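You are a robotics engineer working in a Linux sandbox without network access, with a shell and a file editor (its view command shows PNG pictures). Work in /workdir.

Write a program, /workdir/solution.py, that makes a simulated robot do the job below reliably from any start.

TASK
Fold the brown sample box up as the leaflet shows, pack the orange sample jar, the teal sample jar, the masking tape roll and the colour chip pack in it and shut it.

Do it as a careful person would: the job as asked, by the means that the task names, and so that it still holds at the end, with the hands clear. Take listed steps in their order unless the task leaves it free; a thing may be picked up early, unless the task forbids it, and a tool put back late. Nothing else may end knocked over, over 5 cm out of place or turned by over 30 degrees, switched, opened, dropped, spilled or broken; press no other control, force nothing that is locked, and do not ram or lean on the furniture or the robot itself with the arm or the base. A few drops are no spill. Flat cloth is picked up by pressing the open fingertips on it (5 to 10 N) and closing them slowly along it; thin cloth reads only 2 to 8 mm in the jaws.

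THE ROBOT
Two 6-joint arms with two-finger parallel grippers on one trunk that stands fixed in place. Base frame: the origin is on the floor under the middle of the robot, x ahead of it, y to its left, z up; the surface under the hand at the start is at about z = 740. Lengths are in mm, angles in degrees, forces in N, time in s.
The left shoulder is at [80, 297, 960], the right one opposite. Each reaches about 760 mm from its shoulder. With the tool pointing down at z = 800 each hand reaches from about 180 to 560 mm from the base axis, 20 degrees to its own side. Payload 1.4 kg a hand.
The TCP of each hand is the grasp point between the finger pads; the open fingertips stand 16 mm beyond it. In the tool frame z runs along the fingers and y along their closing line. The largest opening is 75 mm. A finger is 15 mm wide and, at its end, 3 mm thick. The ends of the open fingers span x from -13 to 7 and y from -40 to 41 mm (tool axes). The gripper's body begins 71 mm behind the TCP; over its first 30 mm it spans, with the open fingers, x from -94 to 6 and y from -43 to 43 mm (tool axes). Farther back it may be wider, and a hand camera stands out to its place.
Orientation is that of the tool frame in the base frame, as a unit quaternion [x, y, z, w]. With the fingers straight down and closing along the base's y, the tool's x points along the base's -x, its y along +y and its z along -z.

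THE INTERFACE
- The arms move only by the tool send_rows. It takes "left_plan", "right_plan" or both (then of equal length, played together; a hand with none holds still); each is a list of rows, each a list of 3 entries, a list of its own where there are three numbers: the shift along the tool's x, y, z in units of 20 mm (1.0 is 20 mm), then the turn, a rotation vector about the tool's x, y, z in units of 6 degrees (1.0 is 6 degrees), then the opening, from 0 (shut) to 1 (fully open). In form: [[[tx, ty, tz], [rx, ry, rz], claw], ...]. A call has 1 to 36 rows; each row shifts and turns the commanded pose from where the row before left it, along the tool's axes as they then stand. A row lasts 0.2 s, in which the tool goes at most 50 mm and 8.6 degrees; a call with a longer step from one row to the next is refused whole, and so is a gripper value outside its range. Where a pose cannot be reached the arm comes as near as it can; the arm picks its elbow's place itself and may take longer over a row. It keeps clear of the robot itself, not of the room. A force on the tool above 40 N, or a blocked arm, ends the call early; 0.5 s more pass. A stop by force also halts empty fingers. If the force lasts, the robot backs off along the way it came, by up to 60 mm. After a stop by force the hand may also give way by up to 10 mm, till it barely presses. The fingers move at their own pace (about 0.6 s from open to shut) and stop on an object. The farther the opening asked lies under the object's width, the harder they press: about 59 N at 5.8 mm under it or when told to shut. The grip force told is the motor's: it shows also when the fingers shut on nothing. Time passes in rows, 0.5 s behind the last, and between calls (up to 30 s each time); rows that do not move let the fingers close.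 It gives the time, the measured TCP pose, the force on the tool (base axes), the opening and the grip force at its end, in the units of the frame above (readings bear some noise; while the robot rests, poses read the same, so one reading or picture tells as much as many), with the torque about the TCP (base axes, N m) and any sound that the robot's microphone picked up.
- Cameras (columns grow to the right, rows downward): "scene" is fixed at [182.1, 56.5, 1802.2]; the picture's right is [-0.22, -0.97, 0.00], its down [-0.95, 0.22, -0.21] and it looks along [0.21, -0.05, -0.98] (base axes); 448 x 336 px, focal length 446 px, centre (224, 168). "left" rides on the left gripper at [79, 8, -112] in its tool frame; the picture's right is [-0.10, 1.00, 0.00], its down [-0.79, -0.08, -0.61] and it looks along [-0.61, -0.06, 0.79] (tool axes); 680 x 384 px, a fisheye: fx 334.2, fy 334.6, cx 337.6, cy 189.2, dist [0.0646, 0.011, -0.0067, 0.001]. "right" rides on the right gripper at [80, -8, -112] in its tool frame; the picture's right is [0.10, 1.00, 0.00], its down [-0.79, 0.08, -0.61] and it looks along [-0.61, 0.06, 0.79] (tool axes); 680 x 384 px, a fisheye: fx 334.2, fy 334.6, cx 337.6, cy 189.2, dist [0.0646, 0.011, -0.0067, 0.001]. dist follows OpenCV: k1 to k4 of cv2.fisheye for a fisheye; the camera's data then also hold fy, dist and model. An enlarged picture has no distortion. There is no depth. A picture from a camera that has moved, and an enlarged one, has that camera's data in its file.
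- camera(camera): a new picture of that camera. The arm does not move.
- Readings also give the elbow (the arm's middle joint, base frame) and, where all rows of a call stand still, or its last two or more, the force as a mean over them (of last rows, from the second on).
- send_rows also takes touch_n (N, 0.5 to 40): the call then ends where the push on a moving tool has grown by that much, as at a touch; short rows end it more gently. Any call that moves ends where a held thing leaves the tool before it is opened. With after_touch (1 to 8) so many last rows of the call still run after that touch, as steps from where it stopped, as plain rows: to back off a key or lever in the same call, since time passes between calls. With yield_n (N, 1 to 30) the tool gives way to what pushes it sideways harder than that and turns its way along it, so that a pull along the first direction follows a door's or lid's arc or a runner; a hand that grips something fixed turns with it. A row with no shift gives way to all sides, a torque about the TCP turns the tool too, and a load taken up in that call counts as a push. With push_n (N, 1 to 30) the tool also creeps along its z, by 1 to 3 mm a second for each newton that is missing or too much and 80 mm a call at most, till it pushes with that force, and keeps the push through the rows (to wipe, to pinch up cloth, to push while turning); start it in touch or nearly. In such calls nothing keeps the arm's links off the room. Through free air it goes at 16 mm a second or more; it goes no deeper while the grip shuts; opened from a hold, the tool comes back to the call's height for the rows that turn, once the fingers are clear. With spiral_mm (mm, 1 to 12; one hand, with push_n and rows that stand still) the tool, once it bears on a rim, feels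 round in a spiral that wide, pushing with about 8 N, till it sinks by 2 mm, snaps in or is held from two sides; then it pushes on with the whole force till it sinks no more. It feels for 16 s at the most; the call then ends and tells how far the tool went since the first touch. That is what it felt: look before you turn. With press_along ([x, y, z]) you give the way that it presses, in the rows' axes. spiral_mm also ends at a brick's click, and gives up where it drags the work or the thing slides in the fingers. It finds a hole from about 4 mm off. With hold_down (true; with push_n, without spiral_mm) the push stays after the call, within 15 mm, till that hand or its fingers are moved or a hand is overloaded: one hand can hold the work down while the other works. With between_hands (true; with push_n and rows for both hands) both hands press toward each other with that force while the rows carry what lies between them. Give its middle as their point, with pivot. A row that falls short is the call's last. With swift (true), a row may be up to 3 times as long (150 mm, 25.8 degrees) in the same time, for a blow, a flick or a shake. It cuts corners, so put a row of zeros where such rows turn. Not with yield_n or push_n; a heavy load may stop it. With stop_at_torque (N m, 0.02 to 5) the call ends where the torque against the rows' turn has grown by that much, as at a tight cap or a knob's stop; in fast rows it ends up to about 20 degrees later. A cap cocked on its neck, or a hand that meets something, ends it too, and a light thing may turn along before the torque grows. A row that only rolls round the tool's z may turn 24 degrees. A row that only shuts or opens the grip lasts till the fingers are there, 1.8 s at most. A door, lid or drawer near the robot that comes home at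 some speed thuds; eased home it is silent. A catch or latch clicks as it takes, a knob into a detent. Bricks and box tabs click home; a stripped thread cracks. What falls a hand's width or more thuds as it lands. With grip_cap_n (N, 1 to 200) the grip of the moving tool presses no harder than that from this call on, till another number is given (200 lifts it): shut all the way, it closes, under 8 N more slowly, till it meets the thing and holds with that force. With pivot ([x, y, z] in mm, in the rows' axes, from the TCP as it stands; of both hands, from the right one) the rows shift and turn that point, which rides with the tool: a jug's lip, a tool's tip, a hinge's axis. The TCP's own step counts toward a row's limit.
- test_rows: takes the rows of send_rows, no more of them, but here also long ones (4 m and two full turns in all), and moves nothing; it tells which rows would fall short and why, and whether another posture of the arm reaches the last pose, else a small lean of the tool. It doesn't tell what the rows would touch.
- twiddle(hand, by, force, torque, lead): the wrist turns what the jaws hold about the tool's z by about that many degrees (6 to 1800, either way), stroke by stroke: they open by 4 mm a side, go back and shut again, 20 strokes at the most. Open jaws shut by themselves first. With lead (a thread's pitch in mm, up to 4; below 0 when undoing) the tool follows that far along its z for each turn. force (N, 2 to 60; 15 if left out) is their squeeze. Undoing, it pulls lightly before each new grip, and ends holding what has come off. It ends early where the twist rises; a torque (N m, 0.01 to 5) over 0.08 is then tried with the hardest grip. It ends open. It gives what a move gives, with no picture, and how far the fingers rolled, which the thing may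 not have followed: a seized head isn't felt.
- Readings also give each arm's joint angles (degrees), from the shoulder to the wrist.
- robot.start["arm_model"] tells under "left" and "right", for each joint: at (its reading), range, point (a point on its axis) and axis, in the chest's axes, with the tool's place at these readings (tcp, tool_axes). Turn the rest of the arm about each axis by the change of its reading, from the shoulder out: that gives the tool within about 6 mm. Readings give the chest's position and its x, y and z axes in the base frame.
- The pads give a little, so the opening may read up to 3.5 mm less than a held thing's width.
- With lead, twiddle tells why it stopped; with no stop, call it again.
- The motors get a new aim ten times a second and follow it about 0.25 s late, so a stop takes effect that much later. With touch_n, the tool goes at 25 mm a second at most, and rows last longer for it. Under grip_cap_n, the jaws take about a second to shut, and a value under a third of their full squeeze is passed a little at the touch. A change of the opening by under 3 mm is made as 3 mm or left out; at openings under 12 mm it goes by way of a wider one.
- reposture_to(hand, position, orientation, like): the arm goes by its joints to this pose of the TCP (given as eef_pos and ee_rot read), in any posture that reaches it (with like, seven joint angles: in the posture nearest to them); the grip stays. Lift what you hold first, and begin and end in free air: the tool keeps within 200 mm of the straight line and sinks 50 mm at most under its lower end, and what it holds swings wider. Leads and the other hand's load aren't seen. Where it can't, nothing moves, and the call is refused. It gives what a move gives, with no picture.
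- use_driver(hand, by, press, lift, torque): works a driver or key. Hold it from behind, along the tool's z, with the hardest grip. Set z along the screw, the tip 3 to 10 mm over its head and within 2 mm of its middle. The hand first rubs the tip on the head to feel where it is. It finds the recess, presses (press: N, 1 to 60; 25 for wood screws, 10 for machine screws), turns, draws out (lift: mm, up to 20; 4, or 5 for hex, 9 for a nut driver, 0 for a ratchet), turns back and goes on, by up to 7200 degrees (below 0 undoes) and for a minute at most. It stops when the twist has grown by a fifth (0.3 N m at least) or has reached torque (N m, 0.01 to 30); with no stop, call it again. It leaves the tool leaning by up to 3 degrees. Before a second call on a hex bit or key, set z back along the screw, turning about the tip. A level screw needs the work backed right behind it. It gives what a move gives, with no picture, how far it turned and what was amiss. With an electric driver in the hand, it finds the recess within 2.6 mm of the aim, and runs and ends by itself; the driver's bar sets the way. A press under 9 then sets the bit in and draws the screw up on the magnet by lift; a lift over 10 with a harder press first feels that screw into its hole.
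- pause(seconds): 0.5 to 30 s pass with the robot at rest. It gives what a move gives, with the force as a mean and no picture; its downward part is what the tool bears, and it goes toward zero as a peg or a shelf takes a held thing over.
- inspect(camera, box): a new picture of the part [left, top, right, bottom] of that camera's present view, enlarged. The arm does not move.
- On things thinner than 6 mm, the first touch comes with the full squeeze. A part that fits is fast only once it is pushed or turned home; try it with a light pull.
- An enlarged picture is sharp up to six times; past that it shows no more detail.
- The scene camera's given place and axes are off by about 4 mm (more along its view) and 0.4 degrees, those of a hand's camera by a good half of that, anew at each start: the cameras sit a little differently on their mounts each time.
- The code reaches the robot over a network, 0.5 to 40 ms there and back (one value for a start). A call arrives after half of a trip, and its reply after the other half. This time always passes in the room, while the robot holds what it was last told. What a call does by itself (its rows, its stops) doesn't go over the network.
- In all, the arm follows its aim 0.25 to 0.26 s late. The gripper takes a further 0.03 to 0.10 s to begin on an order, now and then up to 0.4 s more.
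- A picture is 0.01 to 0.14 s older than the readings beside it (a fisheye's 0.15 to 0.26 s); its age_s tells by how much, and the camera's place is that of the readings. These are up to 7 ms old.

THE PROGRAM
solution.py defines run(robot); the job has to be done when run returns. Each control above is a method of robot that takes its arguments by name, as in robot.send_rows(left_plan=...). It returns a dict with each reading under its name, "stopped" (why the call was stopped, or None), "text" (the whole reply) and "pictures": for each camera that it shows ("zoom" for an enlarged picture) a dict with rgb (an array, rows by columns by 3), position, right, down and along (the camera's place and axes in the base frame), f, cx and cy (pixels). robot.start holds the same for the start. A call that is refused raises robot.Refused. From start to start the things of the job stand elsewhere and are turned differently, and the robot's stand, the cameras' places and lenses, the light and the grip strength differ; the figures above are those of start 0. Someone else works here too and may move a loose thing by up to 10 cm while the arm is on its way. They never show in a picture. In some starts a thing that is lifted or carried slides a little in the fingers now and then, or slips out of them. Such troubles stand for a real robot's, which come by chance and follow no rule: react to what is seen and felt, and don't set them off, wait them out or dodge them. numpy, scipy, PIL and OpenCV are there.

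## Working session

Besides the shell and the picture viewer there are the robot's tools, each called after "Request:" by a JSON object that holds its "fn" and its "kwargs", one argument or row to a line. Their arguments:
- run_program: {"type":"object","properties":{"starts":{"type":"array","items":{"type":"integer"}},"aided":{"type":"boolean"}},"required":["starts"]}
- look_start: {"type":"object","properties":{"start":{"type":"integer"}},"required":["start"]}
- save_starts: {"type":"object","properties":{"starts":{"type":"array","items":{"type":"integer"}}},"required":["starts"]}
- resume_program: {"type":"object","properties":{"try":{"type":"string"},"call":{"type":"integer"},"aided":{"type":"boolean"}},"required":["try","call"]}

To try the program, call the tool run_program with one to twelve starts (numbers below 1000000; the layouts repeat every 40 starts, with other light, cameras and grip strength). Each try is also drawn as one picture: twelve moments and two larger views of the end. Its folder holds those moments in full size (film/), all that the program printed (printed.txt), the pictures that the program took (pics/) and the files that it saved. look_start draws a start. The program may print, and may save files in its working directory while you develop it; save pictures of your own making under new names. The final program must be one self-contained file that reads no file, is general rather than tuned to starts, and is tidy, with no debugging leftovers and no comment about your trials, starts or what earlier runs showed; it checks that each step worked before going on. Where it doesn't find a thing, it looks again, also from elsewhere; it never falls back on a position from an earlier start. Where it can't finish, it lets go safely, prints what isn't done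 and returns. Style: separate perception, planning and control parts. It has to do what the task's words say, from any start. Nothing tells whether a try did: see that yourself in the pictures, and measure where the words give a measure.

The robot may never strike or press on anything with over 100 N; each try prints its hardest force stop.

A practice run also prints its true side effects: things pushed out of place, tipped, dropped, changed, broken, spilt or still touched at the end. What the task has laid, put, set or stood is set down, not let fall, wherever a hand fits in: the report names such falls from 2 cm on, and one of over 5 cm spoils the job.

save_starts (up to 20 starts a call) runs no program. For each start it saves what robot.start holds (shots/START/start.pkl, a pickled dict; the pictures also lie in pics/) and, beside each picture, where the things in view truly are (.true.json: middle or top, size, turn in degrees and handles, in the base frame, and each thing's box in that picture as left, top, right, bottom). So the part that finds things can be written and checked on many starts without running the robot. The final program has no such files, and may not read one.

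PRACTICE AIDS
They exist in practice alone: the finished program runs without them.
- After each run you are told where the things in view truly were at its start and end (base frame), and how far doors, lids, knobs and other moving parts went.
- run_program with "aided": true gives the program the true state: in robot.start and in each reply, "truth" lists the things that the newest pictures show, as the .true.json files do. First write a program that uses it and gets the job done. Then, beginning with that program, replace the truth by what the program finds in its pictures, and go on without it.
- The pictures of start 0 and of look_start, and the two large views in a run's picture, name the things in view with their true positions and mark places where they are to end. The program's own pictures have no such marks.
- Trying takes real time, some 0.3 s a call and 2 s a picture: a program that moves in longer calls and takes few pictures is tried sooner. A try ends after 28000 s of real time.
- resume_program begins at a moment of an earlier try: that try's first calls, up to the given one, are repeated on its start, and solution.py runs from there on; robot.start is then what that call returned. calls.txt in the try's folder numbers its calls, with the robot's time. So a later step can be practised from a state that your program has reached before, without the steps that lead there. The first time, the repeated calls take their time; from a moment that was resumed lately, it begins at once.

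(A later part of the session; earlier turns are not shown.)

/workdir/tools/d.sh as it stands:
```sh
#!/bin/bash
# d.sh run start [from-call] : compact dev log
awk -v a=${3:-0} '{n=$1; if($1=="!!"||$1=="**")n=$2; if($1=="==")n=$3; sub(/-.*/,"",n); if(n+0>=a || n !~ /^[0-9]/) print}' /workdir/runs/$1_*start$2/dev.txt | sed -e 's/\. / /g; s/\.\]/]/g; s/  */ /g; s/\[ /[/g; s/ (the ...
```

```bash
cd /workdir; ls; wc -l fin/*.py; W=160 tools/d.sh 069 2 356 | head -150
```

```text
__pycache__
b.sh
build.sh
dev
exp
fin
fin_064
fin_067
m.sh
pics
runs
shots
solution.py
src
start0
tmp
tools
  192 fin/a_geometry.py
  162 fin/b_model.py
  478 fin/c_vision.py
  210 fin/d_control.py
  557 fin/e_planning.py
  432 fin/f_job.py
 2031 total
360 see 0.94 [410 -170 19] err [-6 -3 1] 
362-370 pin room 35 cost 0 al 0.86/186 [1.9 -1.6 -0.7 -0.4] 
 !! 380 row 3 (left): heldleft
 !! 385 row 2 (left): heldleft
370-391 roll_over room 12 cost 2 al 0.93/104 [-0.6 1.4 -1.1 -0.1] 
400 see 0.83 [409 -165 18] err [-7 6 0] front 87/52 inner 87/106 nfe 90/86? ffe 90/86?
403 see+ 0.94 [415 -171 18] err [-1 -0 0] front 51/52 inner 104/106 nfe 90/86? ffe 90/86?
407 see 0.96 [412 -174 19] err [-4 -3 1] 
408-414 pin room 34 cost 0 al 0.92/222 [0.1 -0.1 -0.4 -0.8] 
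 !! 428 row 1 (left): heldleft
414-433 roll_over room 13 cost 2 al 0.86/101 [0 1.5 -1.4 -0.5] 
442 see 0.88 [410 -167 18] err [-6 7 0] front 90/52 inner 85/107 nfe 90/86? ffe 90/86?
445 see+ 0.94 [415 -175 18] err [-1 -1 0] front 51/52 inner 106/107 nfe 90/86? ffe 90/86?
449 see 0.95 [412 -178 19] err [-4 -4 1] 
450-456 pin room 34 cost 0 al 0.93/216 [0.4 -1.5 -0.5 -1 ] 
456-475 roll_over room 13 cost 2 al 0.88/99 [0 1.7 -1.1 -0.6] 
482 see 0.74 [406 -159 18] err [-10 19 0] front 64/41 inner 97/88? nfe 90/86? ffe 90/86?
485 see+ 0.67 WEAK [400 -143 17] err [-16 35 -1] front 91/41 inner 82/88 nfe 90/86? ffe 90/86?
488 see+ 0.92 [415 -178 18] err [-1 0 -0] front 42/41 inner 89/88 nfe 90/86? ffe 90/86?
492 see 0.92 [411 -181 19] err [-5 -3 1] 
493-499 pin room 34 cost 0 al 0.84/200 [0.2 -1.5 -0 -0.8] 
 !! 516 row 1 (left): heldleft
499-520 roll_over room 13 cost 2 al 0.84/98 [-1.8 2.1 0.7 -1.1] 
529 see 0.73 [407 -162 18] err [-10 19 -0] front 64/41 inner 97/89? nfe 90/86? ffe 90/86?
532 see+ 0.93 [415 -181 18] err [-2 0 -0] front 42/41 inner 88/89 nfe 83/86? ffe 90/86?
536 see 0.91 [412 -184 19] err [-5 -3 1] 
537-543 pin room 34 cost 0 al 0.88/197 [0.8 -1.9 -0.1 -0.8] 
543-562 roll_over room 10 cost 0 al 0.80/101 [-1.7 1.5 0.7 -0.8] 
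569 see 0.89 [411 -180 18] err [-6 5 -0] front 90/52 inner 85/108 nfe 90/86? ffe 90/86?
572 see+ 0.94 [416 -186 18] err [-1 -1 -0] front 51/52 inner 107/108 nfe 90/86? ffe 90/86?
572-583 carry [420 -170 20] room 35 cost 0 al 0.76/137 [-4 -1.5 -0.4 -0.1] 
586 see 0.89 [419 -173 20] err [-3 -4 0] near 87/86 far 89/88
590 see 0.95 [417 -173 21] err [-5 -4 1] 
591-597 pin room 33 cost 0 al 0.95/249 [0.7 -1 -0.3 -0.9] 
 !! 613 row 1 (left): heldleft
597-618 roll_over room 13 cost 2 al 0.87/101 [0.8 1.2 -1 -0.4] 
627 see 0.61 [415 -164 20] err [-7 9 -0] front 53/41 inner 33/91? nfe 90/86? ffe 90/86?
630 see+ 0.93 [420 -172 20] err [-2 1 -0] front 42/41 inner 90/91 nfe 83/86? ffe 90/86?
634 see 0.91 [416 -175 21] err [-6 -2 1] 
635-641 pin room 33 cost 0 al 0.86/200 [0.9 -2.4 -0.1 -0.8] 
641-658 roll_over room 12 cost 2 al 0.87/98 [-2.1 1.2 0.5 -1.1] 
665 see 0.86 [417 -170 20] err [-5 6 -0] front 90/52 inner 72/102 nfe 90/86? ffe 90/86?
668 see+ 0.94 [422 -177 20] err [-0 -1 -0] front 51/52 inner 101/102 nfe 90/86? ffe 90/86?
672 see 0.95 [418 -180 21] err [-4 -4 1] 
673-680 pin room 33 cost 0 al 0.91/231 [-0 -1.8 -0.5 -1 ] 
680-697 roll_over room 11 cost 0 al 0.88/95 [0.3 1 -0.6 -0.2] 
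704 see 0.88 [417 -174 20] err [-6 6 -0] front 86/52 inner 90/109 nfe 90/86? ffe 90/86?
707 see+ 0.93 [422 -180 20] err [-1 -0 -0] front 52/52 inner 108/109 nfe 90/86? ffe 90/86?
707 RAISED the front wall did not lock
711 see 0.96 [421 -183 20] err [-2 -3 -0] front 51/52 top 2/nan? inner 106/109? back 1/0 lid -1/-0 flap 0/0 far 91/88 fw -1/0 ffe 89/86 fbe 86/86 near 84/86 nw 
711-721 carry [420 -170 20] room 36 cost 0 al 0.93/160 [0.1 1.2 -1.4 0.2] 
724 see 0.95 [421 -169 20] err [-0 -6 -0] near 83/85 far 91/88
728 see 0.95 [417 -166 21] err [-4 -3 1] 
729-736 pin room 33 cost 0 al 0.96/244 [1.2 -0.7 -0.6 -0.9] 
736-753 roll_over room 12 cost 2 al 0.88/101 [-0.1 2.2 -0.7 -0.5] 
760 see 0.88 [415 -160 20] err [-7 7 -0] front 93/52 inner 83/109 nfe 90/86? ffe 90/86?
763 see+ 0.74 [415 -153 20] err [-7 14 -0] front 90/52 inner 93/109? nfe 90/86? ffe 90/86?
766 see++ 0.95 [421 -171 20] err [-1 -4 -0] front 98/52 inner 76/109 nfe 94/86 ffe 99/86?
771 see 0.78 [417 -169 20] err [-5 -2 0] 
773-780 pin room 33 cost 0 al 0.88/183 [-2.3 -1.4 1.1 -0.2] 
783 al 0.54/97 [2.3 1.9 -0 -0.3]
780-783 roll_over room 10 cost 0 al 0.54/97 [2.3 1.9 -0 -0.3] STOPPED
790 see 0.95 [421 -171 19] err [-1 -1 -1] front 52/52 inner 108/109 nfe 88/86? ffe 90/86?
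793 see+ 0.91 [420 -173 20] err [-2 -3 -0] front 52/52 inner 109/109 nfe 85/86? ffe 90/86?
797 see 0.96 [418 -173 21] err [-4 -3 1] 
798-805 pin room 33 cost 0 al 0.96/245 [0.6 -0.9 -0.3 -0.9] 
805-823 roll_over room 10 cost 0 al 0.91/95 [1.1 1.4 -0.1 -0.1] 
830 see 0.88 [416 -165 20] err [-7 9 -0] front 91/50 inner 85/109 nfe 90/86? ffe 90/86?
833 see+ 0.94 [422 -174 20] err [-1 0 -0] front 50/50 inner 108/109 nfe 90/86? ffe 90/86?
837 see 0.96 [419 -177 20] err [-4 -3 0] 
838-845 pin room 33 cost 0 al 0.96/212 [0.5 -1.1 -0.3 -0.9] 
 !! 860 row 1 (left): heldleft
845-864 roll_over room 11 cost 0 al 0.92/95 [1.4 1 -0.6 -0 ] 
873 see 0.88 [418 -172 20] err [-5 6 -0] front 88/52 inner 109/109 nfe 90/86? ffe 90/86?
876 see+ 0.94 [423 -178 20] err [-0 -0 -0] front 51/52 inner 109/109 nfe 90/86? ffe 90/86?
880 see 0.96 [419 -181 20] err [-4 -3 0] 
881-887 pin room 33 cost 0 al 0.95/243 [0.3 -1.1 -0.5 -0.9] 
887-904 roll_over room 11 cost 0 al 0.89/96 [0.9 1 -0.2 -0.1] 
911 see 0.86 [418 -176 20] err [-6 5 -0] front 87/52 inner 109/109? nfe 90/86? ffe 90/86?
914 see+ 0.94 [423 -182 20] err [-1 -1 -0] front 51/52 inner 109/109 nfe 90/86? ffe 90/86?
918 see 0.95 [419 -185 20] err [-5 -4 0] 
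919-928 pin room 33 cost 0 al 0.94/246 [0.1 -1.3 -0.6 -0.9] 
 !! 944 row 1 (left): heldleft
928-949 roll_over room 12 cost 0 al 0.91/94 [0.1 1.6 -0 -0.4] 
958 see 0.86 [419 -190 20] err [-5 -5 0] front 95/48 inner 154/109? nfe 89/86? ffe 87/86
961 see+ 0.76 [416 -172 20] err [-8 13 -0] front 91/48 inner 84/109 nfe 90/86? ffe 90/86?
966 see 0.74 [422 -190 20] err [-2 -5 0] 
968-974 pin room 32 cost 0 al 0.85/186 [-4.3 0.1 -0.9 -0.4] 
 !! 990 row 1 (left): heldleft
974-995 roll_over room 13 cost 0 al 0.59/92 [3 3.8 -1 -0.5] 
1004 see 0.78 [417 -177 19] err [-7 12 -1] front 93/48 inner 82/109 nfe 91/86? ffe 90/86?
1007 see+ 0.92 [423 -189 19] err [-1 0 -1] front 48/48 inner 108/109 nfe 90/86? ffe 90/86?
1007-1018 carry [420 -170 20] room 35 cost 0 al 0.79/135 [-4.3 -2.6 0.4 -0.1] 
1021 see 0.95 [422 -180 19] err [-1 -6 0] near 84/86 far 89/86
1025 see 0.97 [418 -177 20] err [-5 -3 1] 
1026-1032 pin room 33 cost 0 al 0.94/207 [1.4 -1.3 -0.9 -0.9] 
 !! 1041 row 5 (left): heldleft
 !! 1048 row 1 (left): heldleft
1032-1053 roll_over room 11 cost 0 al 0.90/95 [0.7 1.3 -0.4 -0.1] 
1062 see 0.88 [417 -171 19] err [-6 6 0] front 90/52 inner 86/109 nfe 90/86? ffe 90/86?
1065 see+ 0.96 [422 -178 19] err [-1 -1 0] front 52/52 inner 108/109 nfe 89/86? ffe 90/86?
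1065 RAISED the front wall did not lock
FAILED in fold_front the front wall did not lock
```

```bash
cd /workdir; cat fin/a_geometry.py fin/b_model.py
```

```text
"""Folds a mailer box from its flat blank, packs four things from a tray into it and shuts it.

Lengths are in mm, angles in degrees, forces in N. The parts of this file: geometry, the model of
the box, perception, control of the arms, planning of hand poses, and the job itself.
"""
import contextlib
import copy
import functools
import itertools
import re

import cv2
import numpy as np
from scipy import ndimage
from scipy.optimize import least_squares
from scipy.spatial.transform import Rotation


class Failure(Exception):
    """A step of the job could not be done."""


# ---------------------------------------------------------------- geometry

X, Y, Z = np.eye(3)
TABLE = 740.0
PLATFORM = 152.0
OPEN = 75.0
TIP = 16.0
SIDE = {'left': 1, 'right': -1}
LIMITS = np.array([[-148, 173], [-88, 118], [2, 175], [-88, 88], [2, 178], [-118, 118]], float)


def unit(v):
    v = np.asarray(v, float)
    return v / np.maximum(np.linalg.norm(v, axis=-1, keepdims=True), 1e-9)


def sin(degrees):
    return np.sin(np.radians(degrees))


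def cos(degrees):
    return np.cos(np.radians(degrees))


def bearing(x, y):
    return np.degrees(np.arctan2(y, x))


def rot(axis, degrees):
    return cv2.Rodrigues(unit(axis) * np.radians(degrees))[0]


def rotvec(R):
    return np.degrees(Rotation.from_matrix(R).as_rotvec())


def pose(p=(0, 0, 0), R=None):
    T = np.eye(4)
    T[:3, 3] = p
    if R is not None:
        T[:3, :3] = R
    return T


def nudge(x):
    """Pose from three shifts and a rotation vector."""
    return pose(x[:3], cv2.Rodrigues(np.radians(np.array(x[3:6], float)))[0])


def inv(T):
    return pose(-T[:3, :3].T @ T[:3, 3], T[:3, :3].T)


def apply(T, points):
    return np.asarray(points, float) @ T[:3, :3].T + T[:3, 3]


def moved(points, shifts):
    """The same points under each of several poses."""
    return points @ shifts[:, :3, :3].swapaxes(1, 2) + shifts[:, None, :3, 3]


def about(point, axis, degrees):
    R = rot(axis, degrees)
    return pose(point - R @ point, R)


def axes(z, x):
    """Tool orientation whose fingers point along z and whose camera side faces x."""
    z = unit(z)
    x = unit(np.asarray(x, float) - np.dot(x, z) * z)
    return np.column_stack([x, np.cross(z, x), z])


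DOWN = axes(-Z, -X)


def tip_pose(tip, R, y=0.0):
    """Tool pose that puts a fingertip, y along the closing line from the middle, at a point."""
    return pose(np.asarray(tip, float) - R @ np.array([0, y, TIP]), R)


def blend(A, B, s):
    R = A[:3, :3] @ cv2.Rodrigues(np.radians(s * rotvec(A[:3, :3].T @ B[:3, :3])))[0]
    return pose((1 - s) * A[:3, 3] + s * B[:3, 3], R)


def gap(A, B):
    return np.linalg.norm(A[:3, 3] - B[:3, 3]), np.linalg.norm(rotvec(A[:3, :3].T @ B[:3, :3]))


def solve_arm(hand, T):
    """Elbow-up joint angles for tool poses, and the length by which the arm could still stretch."""
    s = SIDE[hand]
    x, y, z, p = (np.moveaxis(T[..., :3, column], -1, 0) for column in range(4))
    w = p - 166.3 * z - 44 * x
    ahead, aside, up = w[0] - 60, w[1] - 300 * s, w[2] - 960
    yaw = np.arctan2(aside, ahead)
    radial = lambda v: np.cos(yaw) * v[0] + np.sin(yaw) * v[1]
    pitch = np.arctan2(radial(z), z[2]) % (2 * np.pi)
    swing = np.arccos(np.clip(s * (np.sin(yaw) * z[0] - np.cos(yaw) * z[1]), -1, 1))
    square = lambda v: np.cos(pitch) * radial(v) - np.sin(pitch) * v[2]
    roll = s * np.arctan2(square(y), square(x))
    r, h = np.hypot(ahead, aside) - 20 - 74 * np.sin(pitch), up - 74 * np.cos(pitch)
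    a, b, crank = 264.0, np.hypot(60, 245), np.arctan2(60, 245)
    d = np.hypot(r, h)
    bend = np.arccos(np.clip((d * d - a * a - b * b) / (2 * a * b), -1, 1))
    shoulder = np.arctan2(r, h) - np.arctan2(b * np.sin(bend), a + b * np.cos(bend))
    elbow = bend + crank
    return np.degrees(np.stack([-s * yaw, shoulder, elbow, pitch - shoulder - elbow, swing, roll], -1)), a + b - d


def joints(hand, T):
    return solve_arm(hand, T)[0]


def linkage(hand, q):
    """Tool pose for six joint angles, with a point on each joint's axis and that axis."""
    s = SIDE[hand]
    rest = np.array([[60, 300 * s, 960], [80, 300 * s, 960], [80, 300 * s, 1224], [20, 300 * s, 1469],
                     [20, 300 * s, 1543], [20, 300 * s, 1543]], float)
    T, points, directions = np.eye(4), [], []
    for point, axis, angle in zip(rest, (-s * Z, Y, Y, Y, -s * X, Y), q):
        points.append(apply(T, point))
        directions.append(T[:3, :3] @ axis)
        T = T @ about(point, axis, angle)
    return T @ pose([64, 133.7 * s, 1543], axes(-s * Y, X)), np.array(points), np.array(directions)


def chain(hand, q):
    return linkage(hand, q)[0]


def joint_torques(hand, q, wrench):
    """Torques (N m) with which the tool exerts a force (N) and a moment about the TCP (N mm)."""
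    T, points, directions = linkage(hand, q)
    return ((np.cross(T[:3, 3] - points, wrench[:3]) + wrench[3:]) * directions).sum(1) / 1000


def body_clearance(T):
    """Distance of the hand from the platform and the columns that carry the arms."""
    balls = T[..., :3, :] @ np.array([[-15, 0, -13, 1], [87, 0, -121, 1], [-41, 0, -68, 1], [-44, 0, -166, 1.0]]).T
    x, y, z = np.moveaxis(balls, -2, 0)
    platform = np.hypot(np.maximum(x - PLATFORM, 0), np.maximum(z - 847, 0))[..., :3] - [53, 27, 79]
    column = np.hypot(x - 84, abs(y) - 300)[..., 1::2] - [80, 61]
    return np.minimum(platform.min(-1), column.min(-1))


def room(hand, T, offset=0):
    """How far tool poses lie inside what the arm can do; negative where it cannot take them."""
    q, stretch = solve_arm(hand, T)
    free = np.minimum(q - offset - LIMITS[:, 0], LIMITS[:, 1] - q + offset).min(-1)
    return np.minimum(np.minimum(stretch, free), (body_clearance(T) - 8) / 2)


def hand_shape():
    """Points on one finger, with y from its pad, and on the hand's body and camera."""
    finger = [(x, y, TIP - s) for s in range(8, 81, 8) for y in (0, min(3 + 0.3 * s, 24))
              for x in np.linspace(np.interp(s, (0, 20, 40, 54, 64, 70), (-6, -23, -40, -58, -78, -98)), 7, 3 + s // 10)]
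    block = lambda *spans: list(itertools.product(*(np.linspace(a, b, int((b - a) / 18) + 2) for a, b in spans)))
    body = block((-96, 6), (-43, 43), (-88, -66)) + block((-73, -15), (-29, 29), (-200, -100))
    return np.array(finger), np.array(body + block((72, 100), (-20, 20), (-138, -107)))


FINGER, BODY = hand_shape()


def hand_points(T, width):
    finger = FINGER + [0, width / 2, 0]
    return apply(T, np.r_[finger, finger * [1, -1, 1], BODY])


# ---------------------------------------------------------------- model of the box
# The blank's frame: u across it, v toward the front wall, z = 0 in the middle of the card.
# Parts on the side of negative u, toward the robot, are called near.

CARD = 3.0


def mirrored(half):
    return half + [(-u, v) for u, v in half[::-1]]


def build_panels():
    """name -> (parent, point on the crease, crease axis, outline)."""
    panels = {
        'base': (None, None, None, mirrored([(91.5, -86.6), (91.5, 86.6)])),
        'front': ('base', (0, 86.6), X, mirrored([(91.5, 86.6), (93.3, 93), (93.3, 139.6)])),
        'top': ('front', (0, 139.6), X, mirrored([(89.3, 139.6), (89.0, 146.4)])),
        'inner': ('top', (0, 146.4), X, mirrored([(89.0, 146.4), (86.2, 198.2)])),
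        'back': ('base', (0, -86.6), -X, mirrored([(91.8, -139.3), (91.8, -86.6)])),
        'lid': ('back', (0, -139.3), -X, mirrored([(88, -302.5), (88, -139.3)])),
        'flap': ('lid', (0, -302.5), -X, mirrored([(70.8, -348.2), (82.5, -302.5)])),
    }
    side = [(91.5, -84), (145, -84), (145, 84), (91.5, 84)]
    wing = [(87.1, -296.3), (132.2, -279.3), (132.2, -197), (124, -179.7), (114.8, -164.3), (105.8, -154.5),
            (96.7, -148.3), (87.1, -146.7)]
    ear = [(95.2, 83.3), (143.3, 83.3), (143.3, 123.5), (133.4, 143.6), (95.2, 143.6)]
    for name, s in (('far', 1), ('near', -1)):
        panels[name] = ('base', (91.5 * s, 0), -s * Y, [(s * u, v) for u, v in side][::s])
        panels[name + ' wing'] = ('lid', (87.1 * s, 0), -s * Y, [(s * u, v) for u, v in wing][::s])
        for end, t in (('front', 1), ('back', -1)):
            panels[f'{name} {end} ear'] = (name, (0, 83.3 * t), t * X, [(s * u, t * v) for u, v in ear][::s * t])
    return panels


def panel_planes(outline):
    """Outward normals and offsets of the planes that bound a panel."""
    corners = np.c_[outline, np.zeros(len(outline))]
    normals = unit(np.cross(np.roll(corners, -1, 0) - corners, Z))
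    return np.r_[normals, [Z, -Z]], np.r_[(normals * corners).sum(1), CARD / 2, CARD / 2]


PANELS = build_panels()
HINGES = list(PANELS)[1:]
EARS = ('near front ear', 'far front ear', 'near back ear', 'far back ear')
PLANES = {name: panel_planes(panel[3]) for name, panel in PANELS.items()}


def lineage(name):
    """A panel and all that carry it."""
    return [name] + lineage(PANELS[name][0]) if name else []


def branch(name):
    """A panel and all that it carries."""
    return [other for other in PANELS if name in lineage(other)]


def rest_angle(held):
    """Where a crease springs back to after it was held at an angle."""
    return 0.68 * (held - 16)


def box_pose(x, y, turn):
    return pose([x, y, TABLE + CARD / 2], rot(Z, turn))


class Box:
    """Where the blank lies and how far each crease is folded. The inner wall's angle includes that of the narrow top."""

    def __init__(self, B, angles=()):
        self.B, self.angles = B, {**dict.fromkeys(HINGES, 0.0), **dict(angles)}

    def changed(self, B=None, **angles):
        return Box(self.B if B is None else B, {**self.angles, **angles})

    @property
    def place(self):
        return self.B[0, 3], self.B[1, 3], bearing(*self.B[:2, 0])

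    def at(self, u, v, z=0.0):
        return apply(self.B, [u, v, z])

    def poses(self):
        poses, top = {'base': self.B}, max(0, 0.49 * (self.angles['inner'] - 20))
        angles = {**self.angles, 'top': top, 'inner': self.angles['inner'] - top}
        for name in HINGES:
            parent, point, axis, _ = PANELS[name]
            poses[name] = poses[parent] @ about(np.array([*point, 0.0]), axis, angles[name])
        return poses

    def crease(self, name, along=0.0):
        parent, point, axis, _ = PANELS[name]
        P = self.poses()[parent]
        return apply(P, np.array([*point, 0.0]) + along * np.abs(axis)), P[:3, :3] @ axis

    def carried(self, name, T, **angles):
        """Where a pose that rides on a panel goes when creases turn to new angles."""
        return self.changed(**angles).poses()[name] @ inv(self.poses()[name]) @ T

    def corners(self):
        return np.concatenate([apply(P, np.c_[PANELS[name][3], np.zeros(len(PANELS[name][3]))])
                               for name, P in self.poses().items()])

    def flap_tip(self):
        """The free edge of the tuck flap in the box's frame."""
        return apply(inv(self.B) @ self.poses()['flap'], [0, PANELS['flap'][3][0][1], 0])

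    def is_shut(self):
        _, v, z = self.flap_tip()
        return v < 81 and z < 13

    def clearance(self, points, skip=()):
        """About how far the nearest of some points is from the card."""
        nearest = np.inf
        for name, P in self.poses().items():
            if name not in skip:
                normals, offsets = PLANES[name]
                nearest = min(nearest, (apply(inv(P), points) @ normals.T - offsets).max(-1).min())
        return nearest


class Thing:
    """A thing to be packed: its size, its spot in the box, the paints of its top, and its pose once it has been seen."""

    def __init__(self, name, length, width, height, spot, pattern):
        self.name, self.length, self.width, self.height = name, length, width, height
        self.spot, self.pattern, self.T = spot, pattern, None

    @property
    def round(self):
        return self.length == self.width

    def placed(self, T):
        other = copy.copy(self)
        other.T = T
        return other

    def clearance(self, points):
        a, b, z = np.moveaxis(apply(inv(self.T), points), -1, 0)
        aside = np.hypot(a, b) - self.width / 2 if self.round else np.maximum(abs(a) - self.length / 2, abs(b) - self.width / 2)
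        return np.maximum(aside, z - self.height).min()

    def lies_in(self, box):
        """Whether it lies in the box, out of the way of the wings and the tuck flap."""
        T = inv(box.B) @ self.T
        half = self.width / 2 if self.round else abs(T[:2, :2]) @ [self.length / 2, self.width / 2]
        return bool(np.all(T[:2, 3] - half > [-84, -82]) and np.all(T[:2, 3] + half < [84, 68]))


def things_to_pack():
    """A pattern lists paints with their weights and the rings (radii) or bars (middle, length, width) that they fill."""
    orange = [('orange', 1, (-1, 18.5)), ('orange', -1, (21, 27)), ('teal', -0.6, (21, 27))]
    teal = [('teal', 1, (-1, 18.5)), ('teal', -1, (21, 27)), ('teal', -0.6, (27, 35))]
    roll = [('cream', 1, (15, 25)), ('cream', -0.6, (-1, 11)), ('cream', -0.4, (29, 34))]
    bars = [part for paint, middle in (('teal', -23), ('yellow', -13), ('pink', -3))
            for part in ((paint, 0.36, (middle, 7, 25)), (paint, -0.6, (17, 28, 34)), (paint, -0.3, (-32, 4, 34)))]
    return [Thing('orange sample jar', 39, 39, 30, (10, -44), orange),
            Thing('teal sample jar', 39, 39, 30, (-48, -44), teal),
            Thing('masking tape roll', 53, 53, 19, (40, 26), roll),
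            Thing('colour chip pack', 64, 36, 18, (-38, 24), bars)]
```

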